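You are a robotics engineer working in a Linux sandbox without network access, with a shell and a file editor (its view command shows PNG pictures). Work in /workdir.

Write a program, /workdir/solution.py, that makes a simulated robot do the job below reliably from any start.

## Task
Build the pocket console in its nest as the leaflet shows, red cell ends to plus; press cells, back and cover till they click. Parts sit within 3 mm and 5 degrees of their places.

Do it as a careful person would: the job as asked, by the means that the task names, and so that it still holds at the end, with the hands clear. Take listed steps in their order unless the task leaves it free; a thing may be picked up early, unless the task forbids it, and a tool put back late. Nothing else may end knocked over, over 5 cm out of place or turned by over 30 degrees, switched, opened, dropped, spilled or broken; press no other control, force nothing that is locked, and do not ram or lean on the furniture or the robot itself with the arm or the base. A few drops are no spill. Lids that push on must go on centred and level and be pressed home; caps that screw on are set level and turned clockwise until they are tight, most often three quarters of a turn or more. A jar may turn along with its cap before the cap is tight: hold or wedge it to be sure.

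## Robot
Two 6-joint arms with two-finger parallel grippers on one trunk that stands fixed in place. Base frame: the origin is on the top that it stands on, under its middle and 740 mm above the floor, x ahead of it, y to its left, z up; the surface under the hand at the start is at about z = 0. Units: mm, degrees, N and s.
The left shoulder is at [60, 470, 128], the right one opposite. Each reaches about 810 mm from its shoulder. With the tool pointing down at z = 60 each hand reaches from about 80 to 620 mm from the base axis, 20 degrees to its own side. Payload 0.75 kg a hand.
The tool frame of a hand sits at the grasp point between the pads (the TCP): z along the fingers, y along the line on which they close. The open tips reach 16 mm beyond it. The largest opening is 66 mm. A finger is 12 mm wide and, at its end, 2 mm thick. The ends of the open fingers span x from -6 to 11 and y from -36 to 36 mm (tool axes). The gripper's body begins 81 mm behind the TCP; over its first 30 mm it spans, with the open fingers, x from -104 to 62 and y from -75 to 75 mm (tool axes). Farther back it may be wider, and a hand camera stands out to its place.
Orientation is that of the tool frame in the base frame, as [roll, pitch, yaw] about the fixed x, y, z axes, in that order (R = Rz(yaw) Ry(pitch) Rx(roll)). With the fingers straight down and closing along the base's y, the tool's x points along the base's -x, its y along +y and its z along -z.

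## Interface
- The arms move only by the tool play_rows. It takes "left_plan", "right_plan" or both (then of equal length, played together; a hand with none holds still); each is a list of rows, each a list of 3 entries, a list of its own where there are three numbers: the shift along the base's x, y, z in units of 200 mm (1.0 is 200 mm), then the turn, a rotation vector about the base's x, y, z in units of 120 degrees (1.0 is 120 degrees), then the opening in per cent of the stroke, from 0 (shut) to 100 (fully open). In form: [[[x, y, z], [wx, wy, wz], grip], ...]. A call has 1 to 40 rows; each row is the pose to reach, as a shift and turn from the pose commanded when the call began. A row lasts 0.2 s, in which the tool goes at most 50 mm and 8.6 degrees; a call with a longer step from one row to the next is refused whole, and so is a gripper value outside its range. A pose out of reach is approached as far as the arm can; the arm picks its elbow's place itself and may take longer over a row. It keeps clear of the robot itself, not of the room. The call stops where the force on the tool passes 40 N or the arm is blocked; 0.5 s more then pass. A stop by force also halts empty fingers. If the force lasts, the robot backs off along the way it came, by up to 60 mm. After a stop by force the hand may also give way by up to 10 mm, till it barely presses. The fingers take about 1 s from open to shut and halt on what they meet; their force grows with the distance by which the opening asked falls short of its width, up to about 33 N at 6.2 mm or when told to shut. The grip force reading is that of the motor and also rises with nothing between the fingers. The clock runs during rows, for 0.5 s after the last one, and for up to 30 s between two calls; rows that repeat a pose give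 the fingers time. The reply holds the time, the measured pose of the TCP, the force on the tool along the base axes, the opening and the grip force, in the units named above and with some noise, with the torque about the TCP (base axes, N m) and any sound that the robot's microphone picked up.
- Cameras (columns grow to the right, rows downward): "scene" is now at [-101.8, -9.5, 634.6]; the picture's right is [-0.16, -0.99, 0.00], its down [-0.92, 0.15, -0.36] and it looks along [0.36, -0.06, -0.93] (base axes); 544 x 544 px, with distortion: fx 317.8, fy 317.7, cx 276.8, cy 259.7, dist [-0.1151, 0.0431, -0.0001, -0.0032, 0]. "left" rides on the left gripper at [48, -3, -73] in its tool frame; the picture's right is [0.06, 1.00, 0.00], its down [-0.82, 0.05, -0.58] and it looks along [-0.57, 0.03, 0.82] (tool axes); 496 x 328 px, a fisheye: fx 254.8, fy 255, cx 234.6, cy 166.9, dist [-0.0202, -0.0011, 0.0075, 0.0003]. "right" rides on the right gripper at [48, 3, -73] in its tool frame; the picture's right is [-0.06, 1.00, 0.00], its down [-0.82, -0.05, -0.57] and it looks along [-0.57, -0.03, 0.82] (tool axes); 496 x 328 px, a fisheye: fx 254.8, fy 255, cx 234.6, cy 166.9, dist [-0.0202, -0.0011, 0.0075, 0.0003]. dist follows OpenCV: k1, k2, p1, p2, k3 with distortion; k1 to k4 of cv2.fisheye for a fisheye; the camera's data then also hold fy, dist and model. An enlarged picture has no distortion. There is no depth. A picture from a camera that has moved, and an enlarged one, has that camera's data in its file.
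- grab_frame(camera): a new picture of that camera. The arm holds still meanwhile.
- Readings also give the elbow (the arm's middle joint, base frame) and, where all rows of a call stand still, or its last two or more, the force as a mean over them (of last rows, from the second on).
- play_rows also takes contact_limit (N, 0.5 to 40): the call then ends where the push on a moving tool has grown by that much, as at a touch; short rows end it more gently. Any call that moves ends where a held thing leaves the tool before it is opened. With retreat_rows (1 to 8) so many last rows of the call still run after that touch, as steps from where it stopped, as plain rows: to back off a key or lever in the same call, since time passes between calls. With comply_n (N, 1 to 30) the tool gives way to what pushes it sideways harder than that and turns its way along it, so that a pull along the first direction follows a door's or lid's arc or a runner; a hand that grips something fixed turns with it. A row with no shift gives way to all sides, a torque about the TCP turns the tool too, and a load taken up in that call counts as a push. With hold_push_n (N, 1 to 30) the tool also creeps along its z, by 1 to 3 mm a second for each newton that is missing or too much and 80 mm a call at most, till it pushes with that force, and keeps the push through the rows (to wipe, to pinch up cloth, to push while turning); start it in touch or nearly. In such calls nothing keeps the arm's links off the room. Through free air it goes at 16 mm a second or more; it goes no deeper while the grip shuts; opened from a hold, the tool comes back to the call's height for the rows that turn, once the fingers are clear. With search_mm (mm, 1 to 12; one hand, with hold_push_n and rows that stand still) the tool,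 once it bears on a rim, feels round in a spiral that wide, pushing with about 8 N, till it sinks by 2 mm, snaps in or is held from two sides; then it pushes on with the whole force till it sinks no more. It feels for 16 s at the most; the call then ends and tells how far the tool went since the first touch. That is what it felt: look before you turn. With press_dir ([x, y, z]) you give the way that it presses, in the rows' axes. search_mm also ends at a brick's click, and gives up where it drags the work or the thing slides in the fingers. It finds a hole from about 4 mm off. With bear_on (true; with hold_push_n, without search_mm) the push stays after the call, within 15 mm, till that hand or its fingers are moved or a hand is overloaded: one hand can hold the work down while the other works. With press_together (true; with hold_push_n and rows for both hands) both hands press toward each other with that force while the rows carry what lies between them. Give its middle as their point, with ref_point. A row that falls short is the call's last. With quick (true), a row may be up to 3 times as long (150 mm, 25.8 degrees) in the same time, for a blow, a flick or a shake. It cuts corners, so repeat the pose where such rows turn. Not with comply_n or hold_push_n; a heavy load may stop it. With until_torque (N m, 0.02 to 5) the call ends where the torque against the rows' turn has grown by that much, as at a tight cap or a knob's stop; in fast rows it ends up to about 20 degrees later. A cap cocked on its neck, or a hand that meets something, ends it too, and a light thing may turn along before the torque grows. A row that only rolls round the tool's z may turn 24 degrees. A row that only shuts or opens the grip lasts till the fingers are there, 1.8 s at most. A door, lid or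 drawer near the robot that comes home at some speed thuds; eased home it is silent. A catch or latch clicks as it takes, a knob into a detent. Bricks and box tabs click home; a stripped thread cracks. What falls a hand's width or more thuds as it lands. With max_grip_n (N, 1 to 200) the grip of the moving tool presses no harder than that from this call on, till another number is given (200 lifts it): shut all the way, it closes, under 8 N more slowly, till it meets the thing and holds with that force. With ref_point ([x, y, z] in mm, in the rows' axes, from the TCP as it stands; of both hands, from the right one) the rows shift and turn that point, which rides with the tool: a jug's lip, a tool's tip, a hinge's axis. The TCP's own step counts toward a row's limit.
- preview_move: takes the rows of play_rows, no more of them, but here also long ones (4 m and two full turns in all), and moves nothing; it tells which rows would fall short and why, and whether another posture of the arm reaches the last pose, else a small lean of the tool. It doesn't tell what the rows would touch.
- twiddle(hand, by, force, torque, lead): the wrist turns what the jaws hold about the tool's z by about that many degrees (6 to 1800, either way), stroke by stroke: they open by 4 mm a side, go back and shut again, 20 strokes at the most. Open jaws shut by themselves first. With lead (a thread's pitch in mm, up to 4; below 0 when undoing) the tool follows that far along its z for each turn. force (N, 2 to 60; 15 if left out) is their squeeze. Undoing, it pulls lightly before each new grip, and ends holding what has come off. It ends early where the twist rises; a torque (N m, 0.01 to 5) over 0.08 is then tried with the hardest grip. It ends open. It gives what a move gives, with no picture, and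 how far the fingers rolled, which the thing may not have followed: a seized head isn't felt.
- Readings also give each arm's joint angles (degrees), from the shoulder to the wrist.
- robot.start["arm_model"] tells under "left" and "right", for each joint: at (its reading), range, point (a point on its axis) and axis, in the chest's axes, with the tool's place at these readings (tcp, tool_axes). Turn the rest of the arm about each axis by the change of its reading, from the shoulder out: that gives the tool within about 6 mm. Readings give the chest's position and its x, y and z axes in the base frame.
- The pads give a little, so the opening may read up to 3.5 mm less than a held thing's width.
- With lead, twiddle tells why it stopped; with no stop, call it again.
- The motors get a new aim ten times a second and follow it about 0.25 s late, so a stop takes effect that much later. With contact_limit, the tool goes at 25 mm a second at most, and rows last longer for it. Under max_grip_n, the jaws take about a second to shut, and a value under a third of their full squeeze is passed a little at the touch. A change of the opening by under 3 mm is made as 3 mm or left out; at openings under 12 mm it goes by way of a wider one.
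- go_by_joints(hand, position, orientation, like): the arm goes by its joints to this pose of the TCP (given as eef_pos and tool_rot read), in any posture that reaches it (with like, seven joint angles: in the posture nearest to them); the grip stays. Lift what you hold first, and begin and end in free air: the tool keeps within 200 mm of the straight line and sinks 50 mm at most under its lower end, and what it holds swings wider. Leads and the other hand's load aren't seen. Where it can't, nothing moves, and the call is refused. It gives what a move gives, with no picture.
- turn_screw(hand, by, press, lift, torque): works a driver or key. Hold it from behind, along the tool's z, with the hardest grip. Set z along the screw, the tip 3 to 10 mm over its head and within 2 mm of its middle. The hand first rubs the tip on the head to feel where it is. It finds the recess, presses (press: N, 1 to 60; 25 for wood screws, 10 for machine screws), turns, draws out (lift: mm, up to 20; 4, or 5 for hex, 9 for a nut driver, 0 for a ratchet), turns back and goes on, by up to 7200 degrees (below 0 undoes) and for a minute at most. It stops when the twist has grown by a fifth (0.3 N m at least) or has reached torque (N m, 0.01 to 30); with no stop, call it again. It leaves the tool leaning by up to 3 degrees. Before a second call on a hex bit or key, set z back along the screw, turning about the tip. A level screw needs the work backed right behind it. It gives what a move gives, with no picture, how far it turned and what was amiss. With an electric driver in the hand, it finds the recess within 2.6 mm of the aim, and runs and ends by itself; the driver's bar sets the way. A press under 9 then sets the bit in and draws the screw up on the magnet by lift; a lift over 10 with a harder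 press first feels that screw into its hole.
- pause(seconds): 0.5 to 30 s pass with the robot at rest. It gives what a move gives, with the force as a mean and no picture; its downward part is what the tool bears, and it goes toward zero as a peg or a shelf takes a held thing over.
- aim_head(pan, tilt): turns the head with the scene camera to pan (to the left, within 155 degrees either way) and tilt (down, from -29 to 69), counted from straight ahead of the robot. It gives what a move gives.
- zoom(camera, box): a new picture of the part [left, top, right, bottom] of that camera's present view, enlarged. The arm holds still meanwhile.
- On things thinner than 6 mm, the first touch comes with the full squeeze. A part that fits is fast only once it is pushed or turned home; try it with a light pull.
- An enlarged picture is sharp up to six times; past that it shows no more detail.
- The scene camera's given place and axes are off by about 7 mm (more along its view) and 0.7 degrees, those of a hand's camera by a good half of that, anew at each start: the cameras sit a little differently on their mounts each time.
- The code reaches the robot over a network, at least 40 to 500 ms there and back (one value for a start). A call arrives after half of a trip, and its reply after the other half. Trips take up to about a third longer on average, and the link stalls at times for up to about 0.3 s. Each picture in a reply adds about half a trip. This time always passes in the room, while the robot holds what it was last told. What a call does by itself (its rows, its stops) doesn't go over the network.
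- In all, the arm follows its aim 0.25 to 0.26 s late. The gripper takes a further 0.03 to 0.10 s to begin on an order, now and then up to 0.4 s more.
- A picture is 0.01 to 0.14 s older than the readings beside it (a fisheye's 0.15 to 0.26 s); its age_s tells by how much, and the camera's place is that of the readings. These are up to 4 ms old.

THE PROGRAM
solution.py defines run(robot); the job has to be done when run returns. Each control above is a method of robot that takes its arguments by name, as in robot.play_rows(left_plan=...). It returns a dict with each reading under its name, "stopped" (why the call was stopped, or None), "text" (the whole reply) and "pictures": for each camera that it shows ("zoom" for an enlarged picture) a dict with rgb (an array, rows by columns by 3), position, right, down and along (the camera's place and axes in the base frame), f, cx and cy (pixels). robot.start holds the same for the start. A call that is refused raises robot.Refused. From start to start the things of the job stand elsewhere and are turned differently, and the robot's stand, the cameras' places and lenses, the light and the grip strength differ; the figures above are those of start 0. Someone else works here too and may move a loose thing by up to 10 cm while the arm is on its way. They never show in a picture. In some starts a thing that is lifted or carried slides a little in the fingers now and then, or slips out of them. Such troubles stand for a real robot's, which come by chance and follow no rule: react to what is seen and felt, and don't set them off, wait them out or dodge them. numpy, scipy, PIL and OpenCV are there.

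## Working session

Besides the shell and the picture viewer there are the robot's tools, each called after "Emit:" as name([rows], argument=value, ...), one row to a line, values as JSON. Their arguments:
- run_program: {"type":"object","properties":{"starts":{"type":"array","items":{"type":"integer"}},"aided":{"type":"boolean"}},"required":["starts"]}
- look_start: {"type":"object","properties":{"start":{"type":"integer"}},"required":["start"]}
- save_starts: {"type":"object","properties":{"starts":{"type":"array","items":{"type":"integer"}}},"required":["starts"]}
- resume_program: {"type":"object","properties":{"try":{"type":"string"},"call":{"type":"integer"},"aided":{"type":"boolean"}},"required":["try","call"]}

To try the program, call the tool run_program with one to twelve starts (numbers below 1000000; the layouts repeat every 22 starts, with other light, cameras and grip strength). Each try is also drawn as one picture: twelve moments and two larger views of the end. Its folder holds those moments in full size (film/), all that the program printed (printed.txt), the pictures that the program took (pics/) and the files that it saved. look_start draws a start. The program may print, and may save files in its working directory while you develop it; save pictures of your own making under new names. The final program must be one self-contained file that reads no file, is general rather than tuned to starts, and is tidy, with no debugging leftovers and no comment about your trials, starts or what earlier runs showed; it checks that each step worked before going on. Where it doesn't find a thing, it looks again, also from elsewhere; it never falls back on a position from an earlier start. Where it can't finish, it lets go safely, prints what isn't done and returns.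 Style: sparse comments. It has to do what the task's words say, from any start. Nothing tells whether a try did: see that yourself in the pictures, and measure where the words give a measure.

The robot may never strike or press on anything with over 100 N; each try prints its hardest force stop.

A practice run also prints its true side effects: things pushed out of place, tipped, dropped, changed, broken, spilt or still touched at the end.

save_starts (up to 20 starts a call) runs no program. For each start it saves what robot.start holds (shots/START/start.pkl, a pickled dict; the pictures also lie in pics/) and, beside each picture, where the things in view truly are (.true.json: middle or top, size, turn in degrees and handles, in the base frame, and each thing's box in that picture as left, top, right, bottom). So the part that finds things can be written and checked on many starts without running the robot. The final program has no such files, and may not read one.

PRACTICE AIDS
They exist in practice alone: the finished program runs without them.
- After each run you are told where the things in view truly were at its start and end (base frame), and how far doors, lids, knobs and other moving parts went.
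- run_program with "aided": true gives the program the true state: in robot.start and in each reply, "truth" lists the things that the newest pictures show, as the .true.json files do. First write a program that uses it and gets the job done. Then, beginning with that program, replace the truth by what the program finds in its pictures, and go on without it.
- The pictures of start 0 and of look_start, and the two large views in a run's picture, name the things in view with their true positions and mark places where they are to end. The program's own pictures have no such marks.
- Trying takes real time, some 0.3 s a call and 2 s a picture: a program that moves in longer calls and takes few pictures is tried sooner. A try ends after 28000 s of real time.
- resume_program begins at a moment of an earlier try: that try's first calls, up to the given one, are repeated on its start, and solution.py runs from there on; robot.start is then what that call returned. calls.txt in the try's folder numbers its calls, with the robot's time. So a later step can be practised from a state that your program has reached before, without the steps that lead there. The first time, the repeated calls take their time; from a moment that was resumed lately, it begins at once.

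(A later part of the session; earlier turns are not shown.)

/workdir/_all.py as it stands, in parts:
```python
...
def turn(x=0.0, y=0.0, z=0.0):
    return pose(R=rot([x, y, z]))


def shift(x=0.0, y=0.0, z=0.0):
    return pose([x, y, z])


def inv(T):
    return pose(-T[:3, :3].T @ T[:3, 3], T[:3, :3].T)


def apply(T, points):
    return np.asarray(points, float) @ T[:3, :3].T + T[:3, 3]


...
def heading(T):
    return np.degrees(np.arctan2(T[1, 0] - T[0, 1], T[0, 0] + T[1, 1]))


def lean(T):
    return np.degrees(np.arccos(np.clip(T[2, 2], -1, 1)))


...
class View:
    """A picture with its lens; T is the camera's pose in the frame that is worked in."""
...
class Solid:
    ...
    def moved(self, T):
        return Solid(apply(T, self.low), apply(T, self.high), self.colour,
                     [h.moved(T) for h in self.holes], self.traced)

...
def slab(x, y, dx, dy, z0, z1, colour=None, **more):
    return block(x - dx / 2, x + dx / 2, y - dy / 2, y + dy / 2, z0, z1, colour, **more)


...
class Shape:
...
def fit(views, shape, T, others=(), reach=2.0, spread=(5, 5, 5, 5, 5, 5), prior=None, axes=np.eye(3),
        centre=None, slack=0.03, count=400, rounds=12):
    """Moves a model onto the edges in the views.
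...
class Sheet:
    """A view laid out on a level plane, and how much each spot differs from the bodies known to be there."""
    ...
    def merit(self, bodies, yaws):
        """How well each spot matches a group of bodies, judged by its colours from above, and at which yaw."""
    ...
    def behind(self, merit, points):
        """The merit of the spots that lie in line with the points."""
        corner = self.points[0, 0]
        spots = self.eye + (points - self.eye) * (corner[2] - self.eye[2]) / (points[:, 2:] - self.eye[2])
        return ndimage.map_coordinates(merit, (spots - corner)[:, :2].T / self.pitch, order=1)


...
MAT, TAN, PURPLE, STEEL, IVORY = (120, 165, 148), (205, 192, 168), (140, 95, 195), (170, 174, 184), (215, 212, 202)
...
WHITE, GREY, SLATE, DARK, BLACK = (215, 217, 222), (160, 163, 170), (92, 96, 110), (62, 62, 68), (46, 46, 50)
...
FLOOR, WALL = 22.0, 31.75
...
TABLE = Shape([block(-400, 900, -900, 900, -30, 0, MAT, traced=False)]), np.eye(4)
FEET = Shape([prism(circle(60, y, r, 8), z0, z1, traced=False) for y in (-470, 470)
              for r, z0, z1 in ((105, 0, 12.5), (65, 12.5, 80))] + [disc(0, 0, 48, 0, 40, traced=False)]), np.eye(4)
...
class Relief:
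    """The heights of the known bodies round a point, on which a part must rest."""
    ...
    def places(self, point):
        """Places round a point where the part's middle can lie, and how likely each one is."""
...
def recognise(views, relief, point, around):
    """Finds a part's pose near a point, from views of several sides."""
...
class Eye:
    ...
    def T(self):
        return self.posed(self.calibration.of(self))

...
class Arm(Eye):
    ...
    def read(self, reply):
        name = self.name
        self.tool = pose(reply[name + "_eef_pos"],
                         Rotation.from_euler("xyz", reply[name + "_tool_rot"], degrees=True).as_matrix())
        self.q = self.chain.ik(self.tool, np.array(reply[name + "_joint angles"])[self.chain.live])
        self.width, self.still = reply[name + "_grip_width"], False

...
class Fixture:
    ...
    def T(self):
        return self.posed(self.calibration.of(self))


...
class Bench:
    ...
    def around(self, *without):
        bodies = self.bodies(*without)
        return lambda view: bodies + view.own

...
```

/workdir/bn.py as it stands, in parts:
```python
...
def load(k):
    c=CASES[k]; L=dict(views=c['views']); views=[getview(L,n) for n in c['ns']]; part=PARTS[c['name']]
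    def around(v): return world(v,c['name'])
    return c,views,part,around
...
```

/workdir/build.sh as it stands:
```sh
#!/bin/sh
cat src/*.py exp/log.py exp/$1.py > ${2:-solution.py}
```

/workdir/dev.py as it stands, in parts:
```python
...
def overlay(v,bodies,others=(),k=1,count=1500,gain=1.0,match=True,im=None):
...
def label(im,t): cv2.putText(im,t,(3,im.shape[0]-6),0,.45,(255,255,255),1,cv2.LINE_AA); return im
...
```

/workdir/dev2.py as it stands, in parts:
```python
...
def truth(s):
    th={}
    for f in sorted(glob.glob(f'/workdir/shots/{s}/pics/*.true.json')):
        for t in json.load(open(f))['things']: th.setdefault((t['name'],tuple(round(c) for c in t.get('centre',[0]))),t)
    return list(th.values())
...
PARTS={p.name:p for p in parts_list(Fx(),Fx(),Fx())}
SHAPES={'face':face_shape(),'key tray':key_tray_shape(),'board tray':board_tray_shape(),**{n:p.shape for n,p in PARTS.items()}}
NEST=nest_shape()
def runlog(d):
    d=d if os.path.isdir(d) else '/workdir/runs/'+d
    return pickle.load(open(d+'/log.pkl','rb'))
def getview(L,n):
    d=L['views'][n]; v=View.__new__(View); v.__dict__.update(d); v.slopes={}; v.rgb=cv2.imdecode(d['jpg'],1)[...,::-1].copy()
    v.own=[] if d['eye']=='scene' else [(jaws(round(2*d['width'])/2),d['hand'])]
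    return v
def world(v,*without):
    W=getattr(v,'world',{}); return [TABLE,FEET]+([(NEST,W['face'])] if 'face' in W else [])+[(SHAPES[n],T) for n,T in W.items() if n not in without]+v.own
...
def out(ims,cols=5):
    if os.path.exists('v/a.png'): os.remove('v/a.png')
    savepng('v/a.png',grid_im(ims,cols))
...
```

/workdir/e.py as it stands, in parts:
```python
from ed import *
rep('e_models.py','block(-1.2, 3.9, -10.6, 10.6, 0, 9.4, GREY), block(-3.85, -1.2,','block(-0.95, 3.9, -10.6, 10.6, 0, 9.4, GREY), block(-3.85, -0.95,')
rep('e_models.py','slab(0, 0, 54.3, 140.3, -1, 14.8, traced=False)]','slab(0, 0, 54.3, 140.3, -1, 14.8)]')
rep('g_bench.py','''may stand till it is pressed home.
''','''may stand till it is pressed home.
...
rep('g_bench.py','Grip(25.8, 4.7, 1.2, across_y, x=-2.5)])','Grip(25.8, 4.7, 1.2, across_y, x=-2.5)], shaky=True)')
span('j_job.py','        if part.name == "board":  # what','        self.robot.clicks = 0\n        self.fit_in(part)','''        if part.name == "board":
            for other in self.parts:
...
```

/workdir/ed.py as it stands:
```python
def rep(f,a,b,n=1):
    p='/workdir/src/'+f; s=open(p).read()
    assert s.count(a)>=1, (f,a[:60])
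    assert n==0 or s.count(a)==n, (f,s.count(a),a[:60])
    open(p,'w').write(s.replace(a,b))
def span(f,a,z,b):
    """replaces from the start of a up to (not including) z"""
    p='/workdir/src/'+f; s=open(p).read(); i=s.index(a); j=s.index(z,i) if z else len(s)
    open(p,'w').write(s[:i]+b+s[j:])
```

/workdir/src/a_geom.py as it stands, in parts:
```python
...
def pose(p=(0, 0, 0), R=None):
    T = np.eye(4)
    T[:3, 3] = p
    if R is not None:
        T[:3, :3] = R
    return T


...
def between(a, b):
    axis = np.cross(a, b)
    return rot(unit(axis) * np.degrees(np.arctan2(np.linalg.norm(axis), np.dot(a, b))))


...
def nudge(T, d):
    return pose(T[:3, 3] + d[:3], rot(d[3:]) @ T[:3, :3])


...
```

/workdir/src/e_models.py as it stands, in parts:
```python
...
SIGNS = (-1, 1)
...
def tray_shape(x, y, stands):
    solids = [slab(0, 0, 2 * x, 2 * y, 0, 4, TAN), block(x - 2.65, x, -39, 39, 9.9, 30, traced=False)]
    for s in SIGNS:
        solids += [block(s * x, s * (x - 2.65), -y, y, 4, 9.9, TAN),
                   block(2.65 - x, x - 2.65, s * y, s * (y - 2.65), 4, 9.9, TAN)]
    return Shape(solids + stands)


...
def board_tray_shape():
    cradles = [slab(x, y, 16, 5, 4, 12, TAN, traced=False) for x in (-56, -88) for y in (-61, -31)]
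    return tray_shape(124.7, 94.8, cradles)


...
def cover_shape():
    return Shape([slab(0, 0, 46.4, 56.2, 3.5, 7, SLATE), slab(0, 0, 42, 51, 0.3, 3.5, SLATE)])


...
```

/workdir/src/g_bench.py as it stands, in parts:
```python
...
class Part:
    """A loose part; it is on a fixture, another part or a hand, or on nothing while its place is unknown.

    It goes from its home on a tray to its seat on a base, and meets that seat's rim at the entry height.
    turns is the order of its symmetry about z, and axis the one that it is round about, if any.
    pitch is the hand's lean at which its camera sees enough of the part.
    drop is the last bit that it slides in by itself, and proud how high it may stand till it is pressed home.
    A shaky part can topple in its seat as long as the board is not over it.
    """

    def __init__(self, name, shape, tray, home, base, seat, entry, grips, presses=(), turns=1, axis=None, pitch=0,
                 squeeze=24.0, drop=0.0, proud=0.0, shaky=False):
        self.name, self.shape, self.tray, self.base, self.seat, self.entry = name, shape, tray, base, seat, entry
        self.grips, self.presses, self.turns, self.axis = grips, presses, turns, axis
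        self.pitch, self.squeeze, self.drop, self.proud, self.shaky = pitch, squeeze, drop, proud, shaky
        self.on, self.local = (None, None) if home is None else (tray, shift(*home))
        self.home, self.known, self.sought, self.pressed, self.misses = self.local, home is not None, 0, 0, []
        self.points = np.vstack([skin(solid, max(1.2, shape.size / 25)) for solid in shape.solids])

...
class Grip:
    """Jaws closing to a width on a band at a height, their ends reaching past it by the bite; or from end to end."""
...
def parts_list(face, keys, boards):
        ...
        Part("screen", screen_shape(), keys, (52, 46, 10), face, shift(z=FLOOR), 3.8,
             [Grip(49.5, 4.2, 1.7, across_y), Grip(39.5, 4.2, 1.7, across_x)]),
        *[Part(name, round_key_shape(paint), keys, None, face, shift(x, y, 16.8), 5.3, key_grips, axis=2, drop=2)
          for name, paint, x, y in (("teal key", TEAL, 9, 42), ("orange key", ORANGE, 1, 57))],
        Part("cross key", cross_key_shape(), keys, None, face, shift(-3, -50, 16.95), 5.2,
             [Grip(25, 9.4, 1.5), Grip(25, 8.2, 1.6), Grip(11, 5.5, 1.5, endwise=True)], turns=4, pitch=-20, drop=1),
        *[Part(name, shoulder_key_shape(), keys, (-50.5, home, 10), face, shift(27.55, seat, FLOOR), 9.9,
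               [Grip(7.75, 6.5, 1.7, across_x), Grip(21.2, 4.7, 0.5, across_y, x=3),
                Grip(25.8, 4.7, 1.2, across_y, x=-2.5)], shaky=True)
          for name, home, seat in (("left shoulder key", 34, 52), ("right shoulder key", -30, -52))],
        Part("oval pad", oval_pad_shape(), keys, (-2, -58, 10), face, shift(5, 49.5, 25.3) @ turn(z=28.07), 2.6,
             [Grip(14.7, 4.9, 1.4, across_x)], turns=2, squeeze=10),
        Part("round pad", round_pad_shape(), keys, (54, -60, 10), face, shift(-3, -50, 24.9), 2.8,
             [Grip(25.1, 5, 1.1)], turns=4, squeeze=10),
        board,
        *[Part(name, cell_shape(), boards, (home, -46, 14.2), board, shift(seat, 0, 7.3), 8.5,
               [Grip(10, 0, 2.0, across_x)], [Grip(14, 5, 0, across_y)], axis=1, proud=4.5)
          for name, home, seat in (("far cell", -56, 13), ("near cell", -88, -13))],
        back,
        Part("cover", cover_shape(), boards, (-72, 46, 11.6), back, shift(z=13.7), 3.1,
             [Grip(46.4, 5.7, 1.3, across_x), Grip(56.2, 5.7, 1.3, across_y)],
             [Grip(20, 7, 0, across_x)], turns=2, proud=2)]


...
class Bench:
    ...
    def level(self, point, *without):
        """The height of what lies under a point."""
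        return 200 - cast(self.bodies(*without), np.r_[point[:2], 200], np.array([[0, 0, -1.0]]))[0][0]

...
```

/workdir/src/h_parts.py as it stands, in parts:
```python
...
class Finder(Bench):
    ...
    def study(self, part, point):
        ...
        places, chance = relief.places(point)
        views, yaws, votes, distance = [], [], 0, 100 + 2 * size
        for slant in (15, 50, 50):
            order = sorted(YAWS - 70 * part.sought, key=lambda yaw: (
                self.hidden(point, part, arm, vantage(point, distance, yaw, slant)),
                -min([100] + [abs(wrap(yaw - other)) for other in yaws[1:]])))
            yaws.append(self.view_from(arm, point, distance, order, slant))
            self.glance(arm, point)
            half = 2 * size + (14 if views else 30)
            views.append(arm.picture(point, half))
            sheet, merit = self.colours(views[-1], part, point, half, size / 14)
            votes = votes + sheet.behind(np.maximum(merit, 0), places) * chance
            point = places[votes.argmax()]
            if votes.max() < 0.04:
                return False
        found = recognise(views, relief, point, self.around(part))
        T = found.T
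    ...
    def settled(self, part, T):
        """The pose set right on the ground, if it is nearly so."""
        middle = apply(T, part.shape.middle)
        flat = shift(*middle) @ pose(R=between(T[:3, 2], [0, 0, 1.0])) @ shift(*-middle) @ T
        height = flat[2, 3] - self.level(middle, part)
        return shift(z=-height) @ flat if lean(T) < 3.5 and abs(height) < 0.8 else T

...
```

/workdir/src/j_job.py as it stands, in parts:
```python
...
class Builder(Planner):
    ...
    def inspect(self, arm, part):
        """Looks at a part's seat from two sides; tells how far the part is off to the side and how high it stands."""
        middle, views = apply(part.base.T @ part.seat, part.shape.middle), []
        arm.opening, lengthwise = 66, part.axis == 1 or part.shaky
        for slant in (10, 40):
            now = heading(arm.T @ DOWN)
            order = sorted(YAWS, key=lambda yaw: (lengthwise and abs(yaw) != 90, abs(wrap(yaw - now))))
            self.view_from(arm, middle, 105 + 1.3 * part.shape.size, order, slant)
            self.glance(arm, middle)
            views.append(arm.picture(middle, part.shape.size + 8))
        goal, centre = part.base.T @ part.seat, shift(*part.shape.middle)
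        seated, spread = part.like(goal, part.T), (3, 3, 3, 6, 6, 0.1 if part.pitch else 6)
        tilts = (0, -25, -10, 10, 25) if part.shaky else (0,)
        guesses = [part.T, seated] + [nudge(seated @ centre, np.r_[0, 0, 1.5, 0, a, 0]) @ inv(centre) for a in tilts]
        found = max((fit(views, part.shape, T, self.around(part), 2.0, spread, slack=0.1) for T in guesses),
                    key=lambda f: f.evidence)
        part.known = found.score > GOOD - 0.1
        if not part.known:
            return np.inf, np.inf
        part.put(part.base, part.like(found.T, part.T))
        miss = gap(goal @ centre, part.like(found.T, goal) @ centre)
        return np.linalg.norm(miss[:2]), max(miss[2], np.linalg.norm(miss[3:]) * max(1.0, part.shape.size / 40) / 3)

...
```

View /workdir/v/a.png

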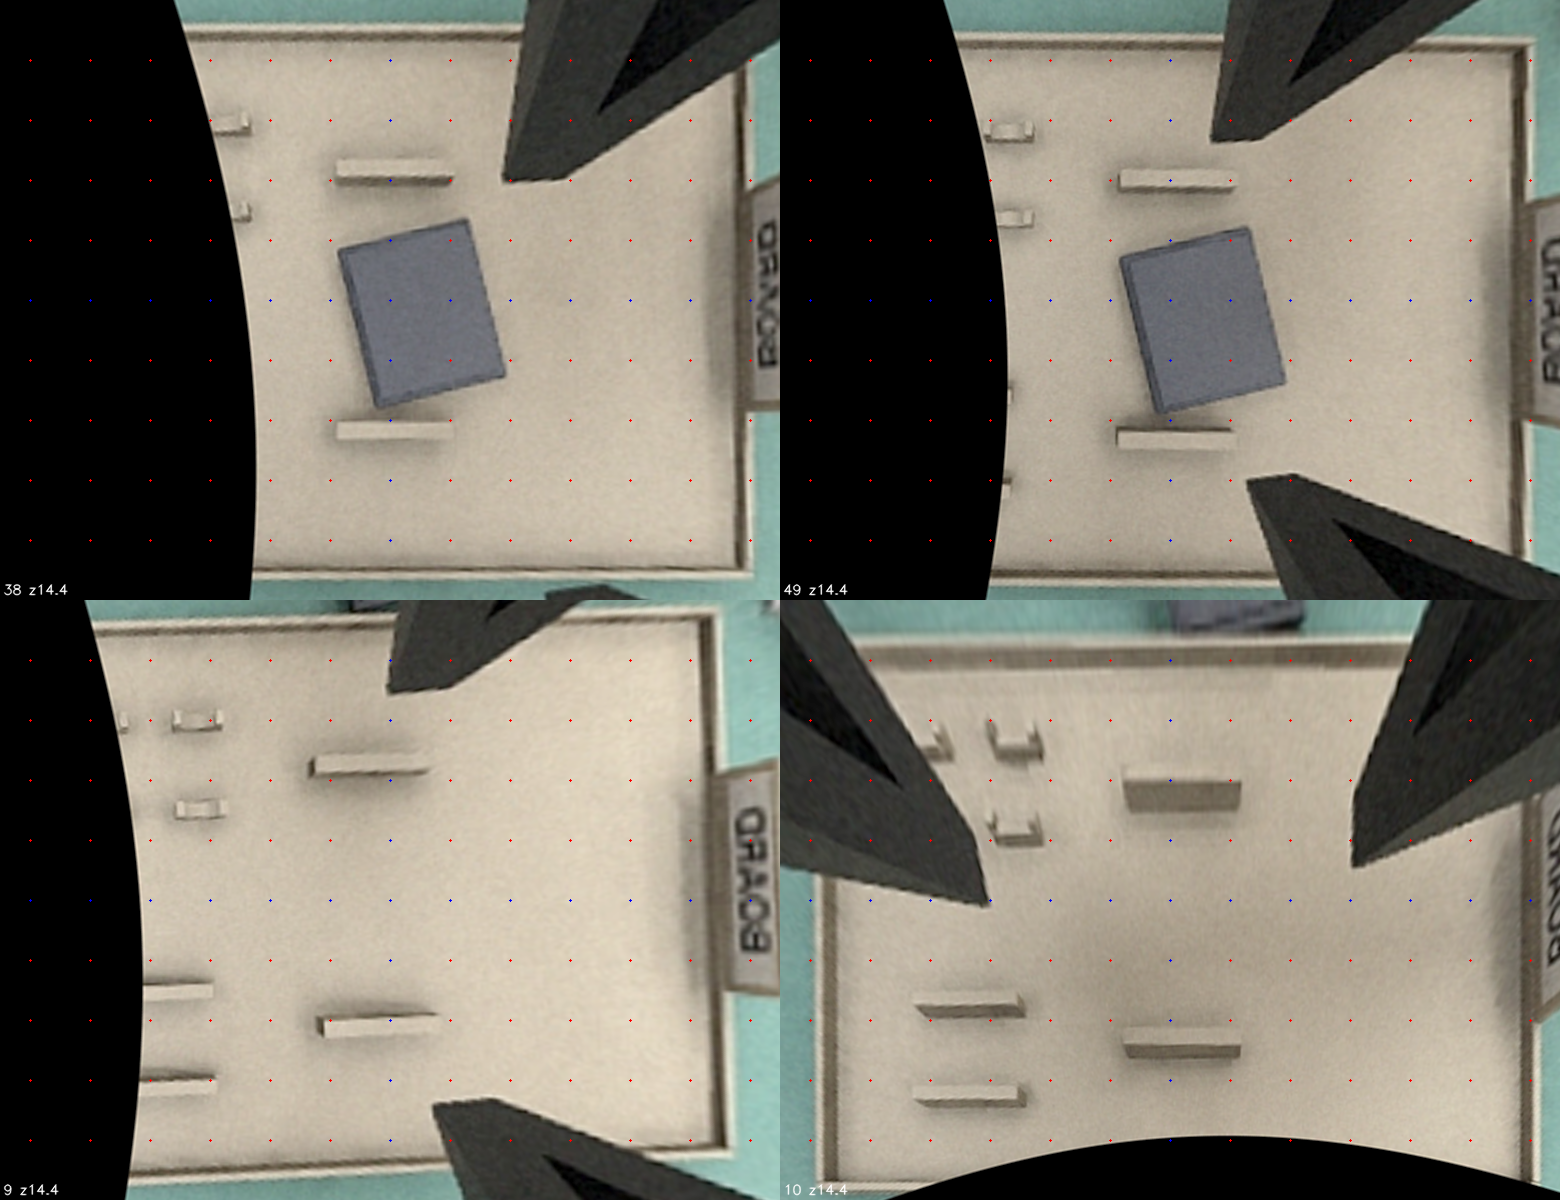

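```bash
cd /workdir && cat > t32.py <<'E'
exec(open('dev2.py').read())
from scipy.optimize import minimize
def trayviews(L,ns):
    V=[]
    for n in ns:
        v=getview(L,n); F=[l for l in L['log'] if l['kind']=='fit' and n in l['views'] and l['name']=='board tray']
        if not F: continue
        f=max(F,key=lambda l:l['score'])
        if f['score']<.75: continue
        v.T=inv(f['T'])@v.T; v.own=[(s,inv(f['T'])@T) for s,T in v.own]; V.append(v)
    return V
L=runlog('041_start184'); V=trayviews(L,[8,9,10,11,12,37,38,40,42,44,49,51,53,55])
print([v.n for v in V])
tray=SHAPES['board tray']
ims=[]
for x,y,dx,dy,z in ((2,-43.5,38,5,14.4),(2,43.5,38,5,14.4),(-72,30,34,4,11.9),(-72,62,34,4,11.9)):
    best=None
    for ddx in (-2,0,2):
      for ddy in (-1,0,1):
        for dz in (-2,-1,0,1):
            sh=Shape([slab(0,0,dx+ddx,dy+ddy,4,z+dz,TAN)])
            f=fit(V,sh,shift(x,y),lambda v:[(tray,np.eye(4)),TABLE]+v.own,2.0,(3,3,.05,.05,.05,.05),slack=.3,count=60,rounds=6)
            if best is None or f.evidence>best[0]: best=f.evidence,f.score,f.T[:3,3],dx+ddx,dy+ddy,z+dz
    print(best)
E
python t32.py
```

```text
[9, 10, 37, 38, 40, 42, 44, 51, 53, 55]
(np.float64(236.8788687719927), np.float64(0.8526917131822289), array([  1.99, -43.49,  -0.01]), 40, 6, 14.4)
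(np.float64(160.31306071609478), np.float64(0.7452087055761561), array([ 2.3 , 44.55, -0.  ]), 40, 6, 13.4)
(np.float64(95.20402582597417), np.float64(0.842265242060048), array([-72.14,  30.11,   0.  ]), 36, 5, 11.9)
(np.float64(116.17111934402702), np.float64(0.781581096358451), array([-72.09,  62.08,   0.  ]), 36, 5, 11.9)
```

```bash
cd /workdir && cat > t33.py <<'E'
exec(open('dev2.py').read())
L=runlog('041_start184')
def cv(L,ns):
    V=[getview(L,n) for n in ns]; return V
F=shift(z=5)@turn(x=180)@shift(z=-5)
sets=[(50,52,54),(64,66),(68,70),(100,102),(56,)]
P={}
for ns in sets:
    fs=[l for l in L['log'] if l['kind']=='fit' and l['name']=='cover' and l['views'][0]==ns[0]]
    P[ns]=max(fs,key=lambda l:l['score'])['T']; print(ns,lean(P[ns]))
def model(px,py,pz,z0):
    return Shape([slab(0,0,46.4,56.2,z0,7,SLATE),slab(0,0,px,py,pz,z0,SLATE)])
def ev(sh,flip=True,keep=None):
    r=[]
    for ns in sets:
        V=cv(L,ns); T=P[ns] if (lean(P[ns])>90)==flip else P[ns]@F
        f=fit(V,sh,T,lambda v:world(v,'cover'),2.0,(3,3,3,3,3,3),slack=.2); r.append((f.evidence,f.score))
        if keep is not None: keep.append((V,f.T))
    return np.array(r)
print('up',ev(SHAPES['cover'],False).T); print('flip',ev(SHAPES['cover']).T)
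p=[42,51,.3,3.5]; best=ev(model(*p))[:,0].sum()
for it in range(2):
  for k in range(4):
    for d in (-1,-.5,.5,1) if it==0 else (-.25,.25):
        q=list(p); q[k]+=d; e=ev(model(*q))[:,0].sum()
        if e>best: best,b=e,q
    p=b if 'b' in dir() else p
    print(p,best)
K=[]; print(ev(model(*p),keep=K).T)
ims=[label(overlay(v,[(model(*p),T)],world(v,'cover'),k=.8,gain=1.7,count=500),str(v.n)) for V,T in K for v in V]
out(ims[:8],4)
E
python t33.py
```

```text
(50, 52, 54) 0.6461122266679681
(64, 66) 0.001852258531383138
(68, 70) 0.6256266867290635
(100, 102) 0.35241522037771805
(56,) 0.39680272185397103
up [[348.18 171.29 170.75 168.32  96.81]
 [  0.95   0.9    0.9    0.9    0.87]]
flip [[317.92 153.92 156.12 132.86  94.67]
 [  0.82   0.73   0.74   0.7    0.74]]
[41.5, 51, 0.3, 3.5] 989.167591313954
[41.5, 50, 0.3, 3.5] 1131.6522635774768
[41.5, 50, 0.8, 3.5] 1228.3840458116065
[41.5, 50, 0.8, 3.5] 1228.3840458116065
[41.25, 50, 0.8, 3.5] 1229.8544155124198
[41.25, 49.75, 0.8, 3.5] 1254.4609220496573
[41.25, 49.75, 0.8, 3.5] 1254.4609220496573
[41.25, 49.75, 0.8, 3.5] 1254.4609220496573
[[379.87 253.01 247.91 254.5  119.17]
 [  0.88   0.9    0.9    0.91   0.82]]
```

View /workdir/v/a.png

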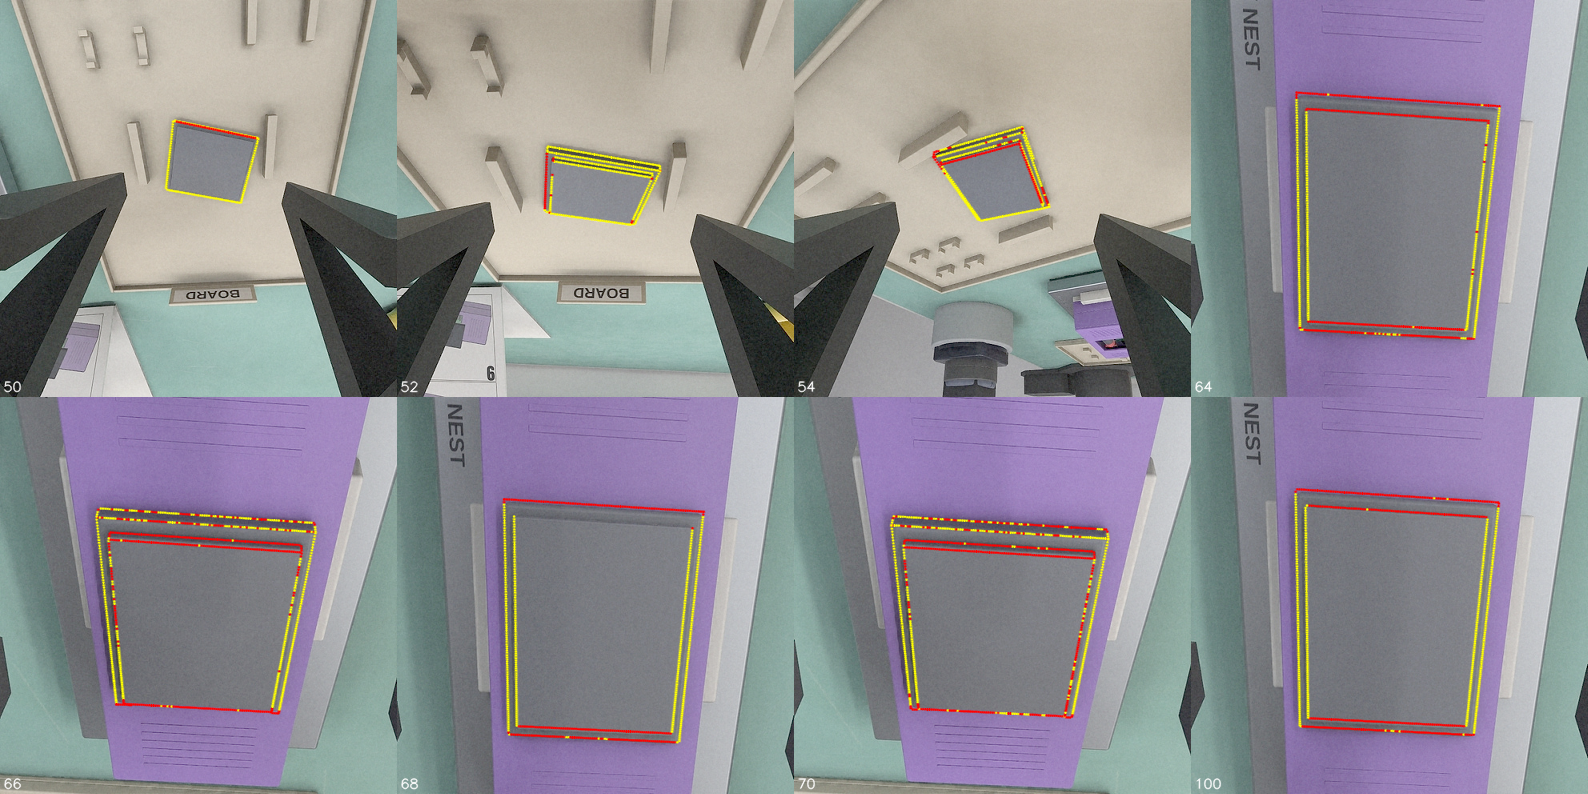

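```bash
cd /workdir && python - <<'E'
from ed import *
rep('e_models.py','slab(0, 0, 42, 51, 0.3, 3.5, SLATE)','slab(0, 0, 41.3, 49.8, 0.7, 3.5, SLATE)')
rep('e_models.py','''    return tray_shape(124.7, 94.8, cradles)''','''    rails = [rail for s in SIGNS for rail in (slab(2, s * 43.7, 39, 6, 4, 14.4, TAN, traced=False),
                                              slab(-72, 46 + s * 16, 35, 4.5, 4, 11.9, TAN, traced=False))]
    return tray_shape(124.7, 94.8, cradles + rails)''')
E
cat t24.py; cat > t34.py <<'E'
exec(open('dev2.py').read())
F=shift(z=5)@turn(x=180)@shift(z=-5)
for d in sorted(glob.glob('runs/032_*')):
    L=runlog(d); seen=set(); o=[]
    for l in L['log']:
        if l['kind']=='fit' and l['name']=='cover' and len(l['views'])==2 and l['views'][0] not in seen:
            seen.add(l['views'][0]); V=[getview(L,n) for n in l['views']]
            r=[fit(V,SHAPES['cover'],l['T']@X,lambda v:world(v,'cover'),2.0,(3,3,3,6,6,6),slack=.1) for X in (np.eye(4),F)]
            o.append('%.0f/%.0f (%.2f was %.2f)'%(r[0].evidence,r[1].evidence,r[0].score,l['score']))
    print(d[5:],*o)
E
python t34.py
```

```text
exec(open('dev2.py').read())
F=shift(170,-30,0); D,B=pickle.load(open('c184.pkl','rb')); V={}
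for a,d in D.items():
    v=View.__new__(View); v.__dict__.update(d); v.slopes={}; V[a]=v
con=Shape(SHAPES['face'].solids+[s.moved(PARTS['back'].seat) for s in SHAPES['back'].solids])
bodies=[TABLE,FEET,(NEST,F),(con,F),(SHAPES['board tray'],B)]; part=PARTS['cover']; around=lambda v: bodies+v.own
ims=[]
for ns,pt in (((1380,1385,1390),(165,75,18)),((1407,1412,1417),(165,75,18)),((1447,1452,1457),(165,75,18)),((1495,1500,1507),(145,75,18)),((1522,1527,1533),(145,75,18)),((1800,1805,1810),(145,75,18))):
    t0=time.time(); point=np.array(pt,float); relief=Relief(bodies,point,part); places,chance=relief.places(point); votes=0; size=part.shape.size; tr=[]
    for k,n in enumerate(ns):
        v=V[n]; half=2*size+(14 if k else 30)
        sheet=Sheet(v,around(v),point,(half,half),size/14); merit=sheet.merit([(part.shape,shift(*-part.shape.middle))],np.arange(0,180,10))[0]
        votes=votes+sheet.behind(np.maximum(merit,0),places)*chance; point=places[votes.argmax()]; tr.append(point.round())
    views=[V[n] for n in ns]; f=recognise(views,relief,point,around)
    print(ns,tr,round(votes.max(),2),'score',round(f.score,2),int(f.count),apply(f.T,part.shape.middle),'lean',round(lean(f.T)),'head',round(heading(f.T)),round(time.time()-t0))
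    ims+=[label(overlay(v,[(part.shape,f.T)],around(v),k=0.52,count=300),str(n)) for v,n in zip(views,ns)]
out(ims,6)
032_start100 172/75 (0.88 was 0.96) 163/97 (0.87 was 0.95)
032_start102 190/115 (0.94 was 0.96) 176/91 (0.90 was 0.95)
032_start108 176/105 (0.92 was 0.96) 168/95 (0.89 was 0.95)
032_start130 163/65 (0.87 was 0.96) 146/60 (0.82 was 0.90)
032_start152 164/70 (0.88 was 0.96) 102/-26 (0.71 was 0.72)
032_start174 166/66 (0.88 was 0.96) 141/35 (0.82 was 0.90)
032_start86 137/58 (0.81 was 0.93) 160/56 (0.87 was 0.94)
032_start88 175/88 (0.90 was 0.96) 160/58 (0.86 was 0.93)
032_start89 157/61 (0.86 was 0.93) 141/66 (0.80 was 0.75)
032_start91 169/73 (0.88 was 0.95) 152/65 (0.84 was 0.91)
032_start97 162/64 (0.87 was 0.95) 141/44 (0.83 was 0.91)
032_start98 183/110 (0.91 was 0.96) 183/107 (0.91 was 0.95)
```

```bash
cd /workdir && cat > t35.py <<'E'
exec(open('dev2.py').read())
con=Shape(SHAPES['face'].solids+[s.moved(PARTS['back'].seat) for s in SHAPES['back'].solids])
part=PARTS['cover']; ims=[]
def study(V,W,pt):
    bodies=[TABLE,FEET,(NEST,W['face']),(con,W['face']),(SHAPES['board tray'],W['board tray'])]; around=lambda v: bodies+v.own
    t0=time.time(); point=np.array(pt,float); relief=Relief(bodies,point,part); places,chance=relief.places(point); votes=0; size=part.shape.size; tr=[]
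    for k,v in enumerate(V):
        half=2*size+(14 if k else 30)
        sheet=Sheet(v,around(v),point,(half,half),size/14); merit=sheet.merit([(part.shape,shift(*-part.shape.middle))],np.arange(0,180,10))[0]
        votes=votes+sheet.behind(np.maximum(merit,0),places)*chance; point=places[votes.argmax()]; tr.append(point.round())
    f=recognise(V,relief,point,around)
    print(*tr,round(votes.max(),2),'score',round(f.score,2),int(f.count),apply(f.T,part.shape.middle),'lean',round(lean(f.T)),'head',round(heading(f.T)),round(time.time()-t0),flush=True)
    ims.extend(overlay(v,[(part.shape,f.T)],around(v),k=0.52,count=300) for v in V)
if sys.argv[1]=='0':
  L=runlog('041_start184')
  for ns,pt in (((14,16,18),(148.7,89.6,13.8)),((28,30,32),(144.9,61.6,9.9)),((39,41,43),(154.5,233.6,42.1)),((50,52,54),(145,203,8.9))):
    V=[getview(L,n) for n in ns]; study(V,V[-1].world,pt)
  out(ims,6)
else:
  D,B=pickle.load(open('c184.pkl','rb')); VV={}
  for a,d in D.items():
    v=View.__new__(View); v.__dict__.update(d); v.slopes={}; VV[a]=v
  for ns,pt in (((1380,1385,1390),(165,75,18)),((1407,1412,1417),(165,75,18)),((1447,1452,1457),(165,75,18)),((1495,1500,1507),(145,75,18)),((1522,1527,1533),(145,75,18)),((1800,1805,1810),(145,75,18))):
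    study([VV[n] for n in ns],{'face':shift(170,-30,0),'board tray':B},pt)
E
OMP_NUM_THREADS=1 python t35.py 1 > o1.txt 2>&1 & OMP_NUM_THREADS=1 python t35.py 0; wait; cat o1.txt
```

```text
[155.  86.  33.] [157.  88.  25.] [157.  88.  25.] 1.04 score 0.45 281 [160.19  79.42  19.17] lean 30 head -99 15
[147.  68.  57.] [151.  72.  29.] [151.  72.  29.] 0.77 score 0.81 315 [163.45  73.48  17.77] lean 153 head 8 16
[144. 212.  23.] [146. 210.   7.] [148. 218.  11.] 1.15 score 0.91 410 [145.02 203.7    9.03] lean 180 head 55 13
[143. 205.  17.] [143. 205.  11.] [145. 205.   7.] 2.17 score 0.98 327 [145.13 206.55   7.12] lean 1 head -8 12
[163.  81.  13.] [165.  81.  13.] [165.  81.  13.] 1.1 score 0.83 285 [162.44  72.46  18.07] lean 152 head 24 15
[161.  79.  27.] [163.  81.  13.] [163.  81.  13.] 1.03 score 0.84 288 [163.32  71.97  18.28] lean 153 head 8 16
[161.  81.  13.] [163.  81.  15.] [161.  81.  17.] 1.18 score 0.84 290 [162.76  73.72  17.78] lean 154 head 9 15
[141.  81.  15.] [141.  79.  15.] [141.  77.  15.] 1.41 score 0.73 371 [141.66  71.58  17.57] lean 152 head 179 13
[141.  79.  15.] [141.  79.  15.] [141.  77.  15.] 1.41 score 0.72 383 [142.33  71.54  17.54] lean 152 head 178 15
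[143.  79.  15.] [143.  81.  15.] [143.  79.  15.] 1.27 score 0.73 388 [141.75  71.14  17.52] lean 151 head 179 15
```

View /workdir/v/a.png

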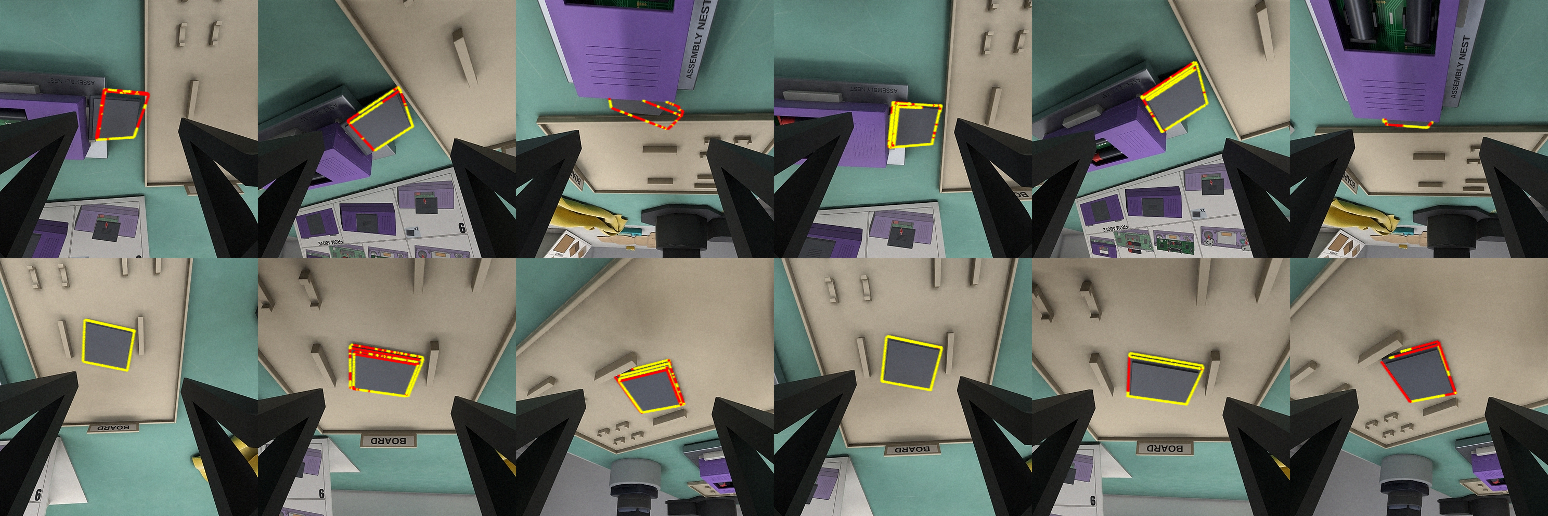

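```bash
cd /workdir && python - <<'E'
from ed import *
rep('g_bench.py','''    A shaky part can topple in its seat as long as the board is not over it.
''','''    tilts are other ways in which it can lie in its seat; a shaky part can topple there till the board is over it.
''')
rep('g_bench.py','squeeze=24.0, drop=0.0, proud=0.0, shaky=False):','squeeze=24.0, drop=0.0, proud=0.0, tilts=(), shaky=False):')
rep('g_bench.py','''        self.grips, self.presses, self.turns, self.axis = grips, presses, turns, axis
''','''        self.grips, self.presses, self.turns, self.axis, self.tilts = grips, presses, turns, axis, tilts
''')
rep('g_bench.py','''Grip(25.8, 4.7, 1.2, across_y, x=-2.5)], shaky=True)''','''Grip(25.8, 4.7, 1.2, across_y, x=-2.5)], tilts=(-25, -10, 10, 25), shaky=True)''')
rep('g_bench.py','''             [Grip(46.4, 5.7, 1.3, across_x), Grip(56.2, 5.7, 1.3, across_y)],
             [Grip(20, 7, 0, across_x)], turns=2, proud=2)]''','''             [Grip(width, height, bite, sides) for height, bite in ((5.7, 1.3), (2.8, 0))
              for width, sides in ((46.4, across_x), (56.2, across_y))],
             [Grip(20, 7, 0, across_x)], turns=2, proud=2, tilts=(180,))]''')
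rep('j_job.py','''        tilts = (0, -25, -10, 10, 25) if part.shaky else (0,)
        guesses = [part.T, seated] + [nudge(seated @ centre, np.r_[0, 0, 1.5, 0, a, 0]) @ inv(centre) for a in tilts]
''','''        guesses = [part.T, seated] + [nudge(seated @ centre, np.r_[0, 0, 1.5, 0, tilt, 0]) @ inv(centre)
                                      for tilt in (0, *part.tilts)]
''')
rep('h_parts.py','half = 2 * size + (14 if views else 30)','half = size + min(size, 14) + 14 if views else 2 * size + 30')
rep('h_parts.py','''        """The pose set right on the ground, if it is nearly so."""
        middle = apply(T, part.shape.middle)
        flat = shift(*middle) @ pose(R=between(T[:3, 2], [0, 0, 1.0])) @ shift(*-middle) @ T
        height = flat[2, 3] - self.level(middle, part)
        return shift(z=-height) @ flat if lean(T) < 3.5 and abs(height) < 0.8 else T''','''        """The pose set right on the ground, either way up, if it is nearly so."""
        middle, over = apply(T, part.shape.middle), lean(T) > 90
        flat = shift(*middle) @ pose(R=between(T[:3, 2], [0, 0, 1.0 - 2 * over])) @ shift(*-middle) @ T
        height = apply(flat, part.shape.corners)[:, 2].min() - self.level(middle, part)
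        return shift(z=-height) @ flat if 90 - abs(lean(T) - 90) < 3.5 and abs(height) < 0.8 + over else T''')
E
python - <<'E'
exec(open('/workdir/dev2.py').read())
for n,p in PARTS.items(): print(n,round(p.shape.size,1),p.shape.corners[:,2].min())
E
grep -n "def between" -A8 src/a_geom.py; grep -n "def lean" -A4 src/a_geom.py; sed -n 275,307p src/g_bench.py
```

```text
speaker 9.6 -0.05
screen 31.9 0.1
teal key 8.4 0.0
orange key 8.4 0.0
cross key 13.7 0.0
left shoulder key 14.3 0.0
right shoulder key 14.3 0.0
oval pad 16.1 0.0
round pad 12.8 0.0
board 71.4 0.0
far cell 22.6 -5.07183067395368
near cell 22.6 -5.07183067395368
back 77.9 0.0
cover 36.6 0.7
74:def between(a, b):
75-    axis = np.cross(a, b)
76-    return rot(unit(axis) * np.degrees(np.arctan2(np.linalg.norm(axis), np.dot(a, b))))
77-
78-
79-def blend(A, B, s):
80-    return pose(A[:3, 3] + s * (B[:3, 3] - A[:3, 3]), rot(s * rotvec(B[:3, :3] @ A[:3, :3].T)) @ A[:3, :3])
81-
82-
66:def lean(T):
67-    return np.degrees(np.arccos(np.clip(T[2, 2], -1, 1)))
68-
69-
70-def slant(hand):
        group += [(part.shape, part.local) for part in self.parts if part.on is fixture]
        sheet = Sheet(self.head.picture(), self.bodies(), np.array([160, 0, 10.0]), (180, 430), 3.0)
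        self.fixtures.append(fixture)
        merit, yaw = sheet.merit(group, np.arange(-60, 61, 4))
        for spot in sheet.peaks(merit, fixture.shape.size, 3):
            self.calibration.enter(fixture, [*sheet.points[spot][:2], 0, yaw[spot]], [12, 12, 0.7, 3])
            if self.survey(self.head, fixture, [self.overview(fixture)]):
                return True
        return False

    def look_round(self):
        """Lets the head check that the fixtures stand where they are thought to."""
        self.park(self.left)
        self.park(self.right)
        for fixture in list(self.fixtures):
            place = self.calibration.of(fixture).copy()
            if not (self.survey(self.head, fixture, [self.overview(fixture)]) or self.find_fixture(fixture)):
                self.calibration.enter(fixture, place, [1.5, 1.5, 0.3, 1])  # something lies on it

    def calibrate(self, arm):
        inward = -np.sign(arm.base[1])
        self.park(arm)
        arm.find_fingers()
        for fixture, distance, yaw, slant in ((arm.tray, 220, 0, 20), (arm.tray, 190, 90 * inward, 40),
                                              (self.face, 180, 90 * inward, 15), (self.face, 170, 0, 30)):
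            for attempt in range(3):
                self.view_from(arm, fixture.T[:3, 3], distance + 25 * attempt, yaw + YAWS, slant)
                if self.survey(arm, fixture):
                    break
                if attempt:
                    self.look_round()
            else:
                raise Trouble(f"the {arm.name} hand could not measure the {fixture.name}")
```

```bash
cd /workdir && python - <<'E'
exec(open('/workdir/dev2.py').read())
for t in truth(0):
    if 'cover' in t['name'] or 'back' in t['name']: print(t)
L=runlog('041_start184')
F=shift(z=5)@turn(x=180)@shift(z=-5)
con=Shape(SHAPES['face'].solids+[s.moved(PARTS['back'].seat) for s in SHAPES['back'].solids])
for ns in [(39,41,43),(50,52,54),(64,66),(68,70),(100,102)]:
    fs=[l for l in L['log'] if l['kind']=='fit' and l['name']=='cover' and l['views'][0]==ns[0]]
    T=max(fs,key=lambda l:l['score'])['T']; T=T if lean(T)>90 else T@F
    V=[getview(L,n) for n in ns]; W=V[-1].world
    bodies=[TABLE,FEET,(NEST,W['face']),(con,W['face']),(SHAPES['board tray'],W['board tray'])]
    for dz in (-1,0,1):
        f=fit(V,SHAPES['cover'],shift(z=dz)@T,lambda v:bodies+v.own,2.0,(3,3,3,3,3,3),slack=.2)
        print(ns,round(f.score,2),round(f.evidence),'top face z',apply(f.T,[0,0,7])[2].round(2),'support',(W['board tray'][2,3]+4 if ns[0]<60 else W['face'][2,3]+WALL+16.6).round(2))
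E
grep -h "push\|press cover\|SITS cover" runs/032_start100/say.txt | tail -12; grep "push" runs/041_start184/say.txt | head -5
```

```text
{'name': 'console back', 'centre': [219.0, 190.0, 12.0], 'size': [144.0, 58.0, 17.0], 'yaw': -94.0, 'tilt': 0, 'foot_top_z': [4.0, 21.0], 'box': [328, -26, 455, 62]}
{'name': 'battery cover', 'centre': [75.0, 246.0, 15.0], 'size': [57.0, 47.0, 7.0], 'yaw': -94.0, 'tilt': 0, 'foot_top_z': [12.0, 19.0], 'box': [406, -85, 467, -36]}
(39, 41, 43) 0.89 372 top face z 5.46 support 4.04
(39, 41, 43) 0.89 373 top face z 5.48 support 4.04
(39, 41, 43) 0.9 374 top face z 5.48 support 4.04
(50, 52, 54) 0.89 373 top face z 6.25 support 3.97
(50, 52, 54) 0.88 370 top face z 6.25 support 3.97
(50, 52, 54) 0.9 371 top face z 6.28 support 3.97
(64, 66) 0.93 272 top face z 50.16 support 48.64
(64, 66) 0.93 272 top face z 50.17 support 48.64
(64, 66) 0.93 280 top face z 50.18 support 48.64
(68, 70) 0.92 269 top face z 50.09 support 48.64
(68, 70) 0.92 268 top face z 50.11 support 48.64
(68, 70) 0.93 275 top face z 50.12 support 48.64
(100, 102) 0.93 272 top face z 50.22 support 48.63
(100, 102) 0.93 275 top face z 50.24 support 48.63
(100, 102) 0.93 282 top face z 50.24 support 48.63
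     push [ 0.    0.03 -0.08  0.1   0.01  0.  ] z 50.25 f [-2.2  2.   6.5] False
     push [ 0.    0.1  -0.1  -0.    0.01 -0.1 ] z 50.15 f [-2.8  9.7  9.6] False
     push [-0.1  -0.13 -0.12 -0.1  -0.01 -0.  ] z 50.03 f [  1.9 -10.   22.6] False
     push [-0.1   0.33 -0.08  0.1   0.01  0.  ] z 49.95 f [-2.9 10.4 19.7] False
     push [-0.43 -0.07 -1.18  0.09  0.11 -0.1 ] z 48.77 f [-1.2 -2.4 30. ] True
1602    #277   SITS cover [0.5 2. ] [ 0.5  0.1  2.   0.1  0.2 -0.1] 0.96 
     push [-0.04 -0.1  -0.   -0.01  0.1  -0.  ] z 55.22 f [-2.6 12.4  5.2] False
     push [-0.06  0.   -0.2   0.01 -0.1  -0.1 ] z 55.02 f [-0.6  0.6 14.5] False
     push [-0.1  0.  -0.1  0.  -0.  -0. ] z 54.92 f [-3.  10.9 14.6] False
     push [-0.1  0.  -0.1  0.  -0.  -0. ] z 54.82 f [ 0.6 -3.9 24.7] False
     push [-0.2   0.36 -1.25  0.2   0.02  0.  ] z 53.57 f [-3.   9.9 24.5] True
1634    #281   SITS cover [0.3 0.9] [ 0.3  0.1  0.9  0.2  0.1 -0.2] 0.95 C
     push [ 0.  0.  0.  0. -0. -0.] z 55.98 f [  2.1 -12.1  18.7] 0
     push [-0.08 -0.06 -0.01 -0.2  -0.09 -0.  ] z 55.97 f [ 1.9 -4.4 18.6] 0
     push [-0.1 -0.   0.  -0.  -0.  -0. ] z 55.97 f [  2.9 -12.   26.1] 0
     push [-0.   0.1  0.   0.   0.  -0. ] z 55.97 f [ 0.6 -3.  28.3] 0
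     push [-0.13  0.01 -0.11  0.    0.1  -0.  ] z 55.86 f [-1.6  5.4 30.5] 0
```

```bash
cd /workdir && python - <<'E'
from ed import *
rep('h_parts.py','''        """The pose set right on the ground, either way up, if it is nearly so."""
        middle, over = apply(T, part.shape.middle), lean(T) > 90
        flat = shift(*middle) @ pose(R=between(T[:3, 2], [0, 0, 1.0 - 2 * over])) @ shift(*-middle) @ T
        height = apply(flat, part.shape.corners)[:, 2].min() - self.level(middle, part)
        return shift(z=-height) @ flat if 90 - abs(lean(T) - 90) < 3.5 and abs(height) < 0.8 + over else T''','''        """The pose set right on the ground, if it is nearly so."""
        middle = apply(T, part.shape.middle)
        flat = shift(*middle) @ pose(R=between(T[:3, 2], [0, 0, 1.0])) @ shift(*-middle) @ T
        height = flat[2, 3] - self.level(middle, part)
        return shift(z=-height) @ flat if lean(T) < 3.5 and abs(height) < 0.8 else T''')
rep('g_bench.py','((5.7, 1.3), (2.8, 0))','((5.7, 1.3), (4, 0))')
rep('e_models.py','''slab(0, 0, 41.3, 49.8, 0.7, 3.5, SLATE)])''','''slab(0, 0, 41.3, 49.8, 0.7, 3.5, SLATE),
                  slab(0, 0, 38, 48, 7, 8.2, SLATE, traced=False)])''')
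E
OMP_NUM_THREADS=1 python t35.py 1 > o1.txt 2>&1 & OMP_NUM_THREADS=1 python t35.py 0; wait; cat o1.txt; ./build.sh e21; echo "DONE,FACEY=13,-30" >> solution.py
```

```text
[157.  86.  29.] [157.  88.  25.] [157.  88.  25.] 1.06 score 0.67 241 [164.22  75.6   17.74] lean 26 head 173 16
[147.  68.  57.] [151.  72.  29.] [151.  72.  29.] 0.77 score 0.81 309 [163.48  73.26  17.19] lean 153 head -172 18
[144. 212.  25.] [144. 210.   9.] [146. 218.  11.] 1.14 score 0.91 413 [145.01 203.69   8.46] lean 180 head 55 13
[143. 207.  17.] [145. 207.   9.] [145. 207.   9.] 2.17 score 0.9 409 [145.14 206.56   9.06] lean 180 head -153 13
[163.  79.  15.] [165.  79.  13.] [163.  81.  15.] 1.09 score 0.84 282 [162.91  72.12  17.83] lean 152 head 9 15
[161.  79.  27.] [163.  81.  15.] [163.  81.  15.] 1.03 score 0.83 277 [163.32  71.7   17.79] lean 153 head 8 16
[161.  81.  15.] [163.  81.  15.] [161.  81.  17.] 1.18 score 0.83 294 [162.69  73.45  17.29] lean 153 head 8 15
[141.  81.  15.] [143.  79.  13.] [143.  77.  13.] 1.43 score 0.74 369 [141.65  71.26  17.08] lean 152 head 179 14
[141.  79.  13.] [143.  79.  13.] [143.  79.  13.] 1.44 score 0.72 382 [142.38  71.25  17.07] lean 152 head -1 15
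[143.  79.  15.] [143.  79.  13.] [143.  79.  13.] 1.29 score 0.72 388 [141.72  70.85  16.93] lean 151 head 179 14
```

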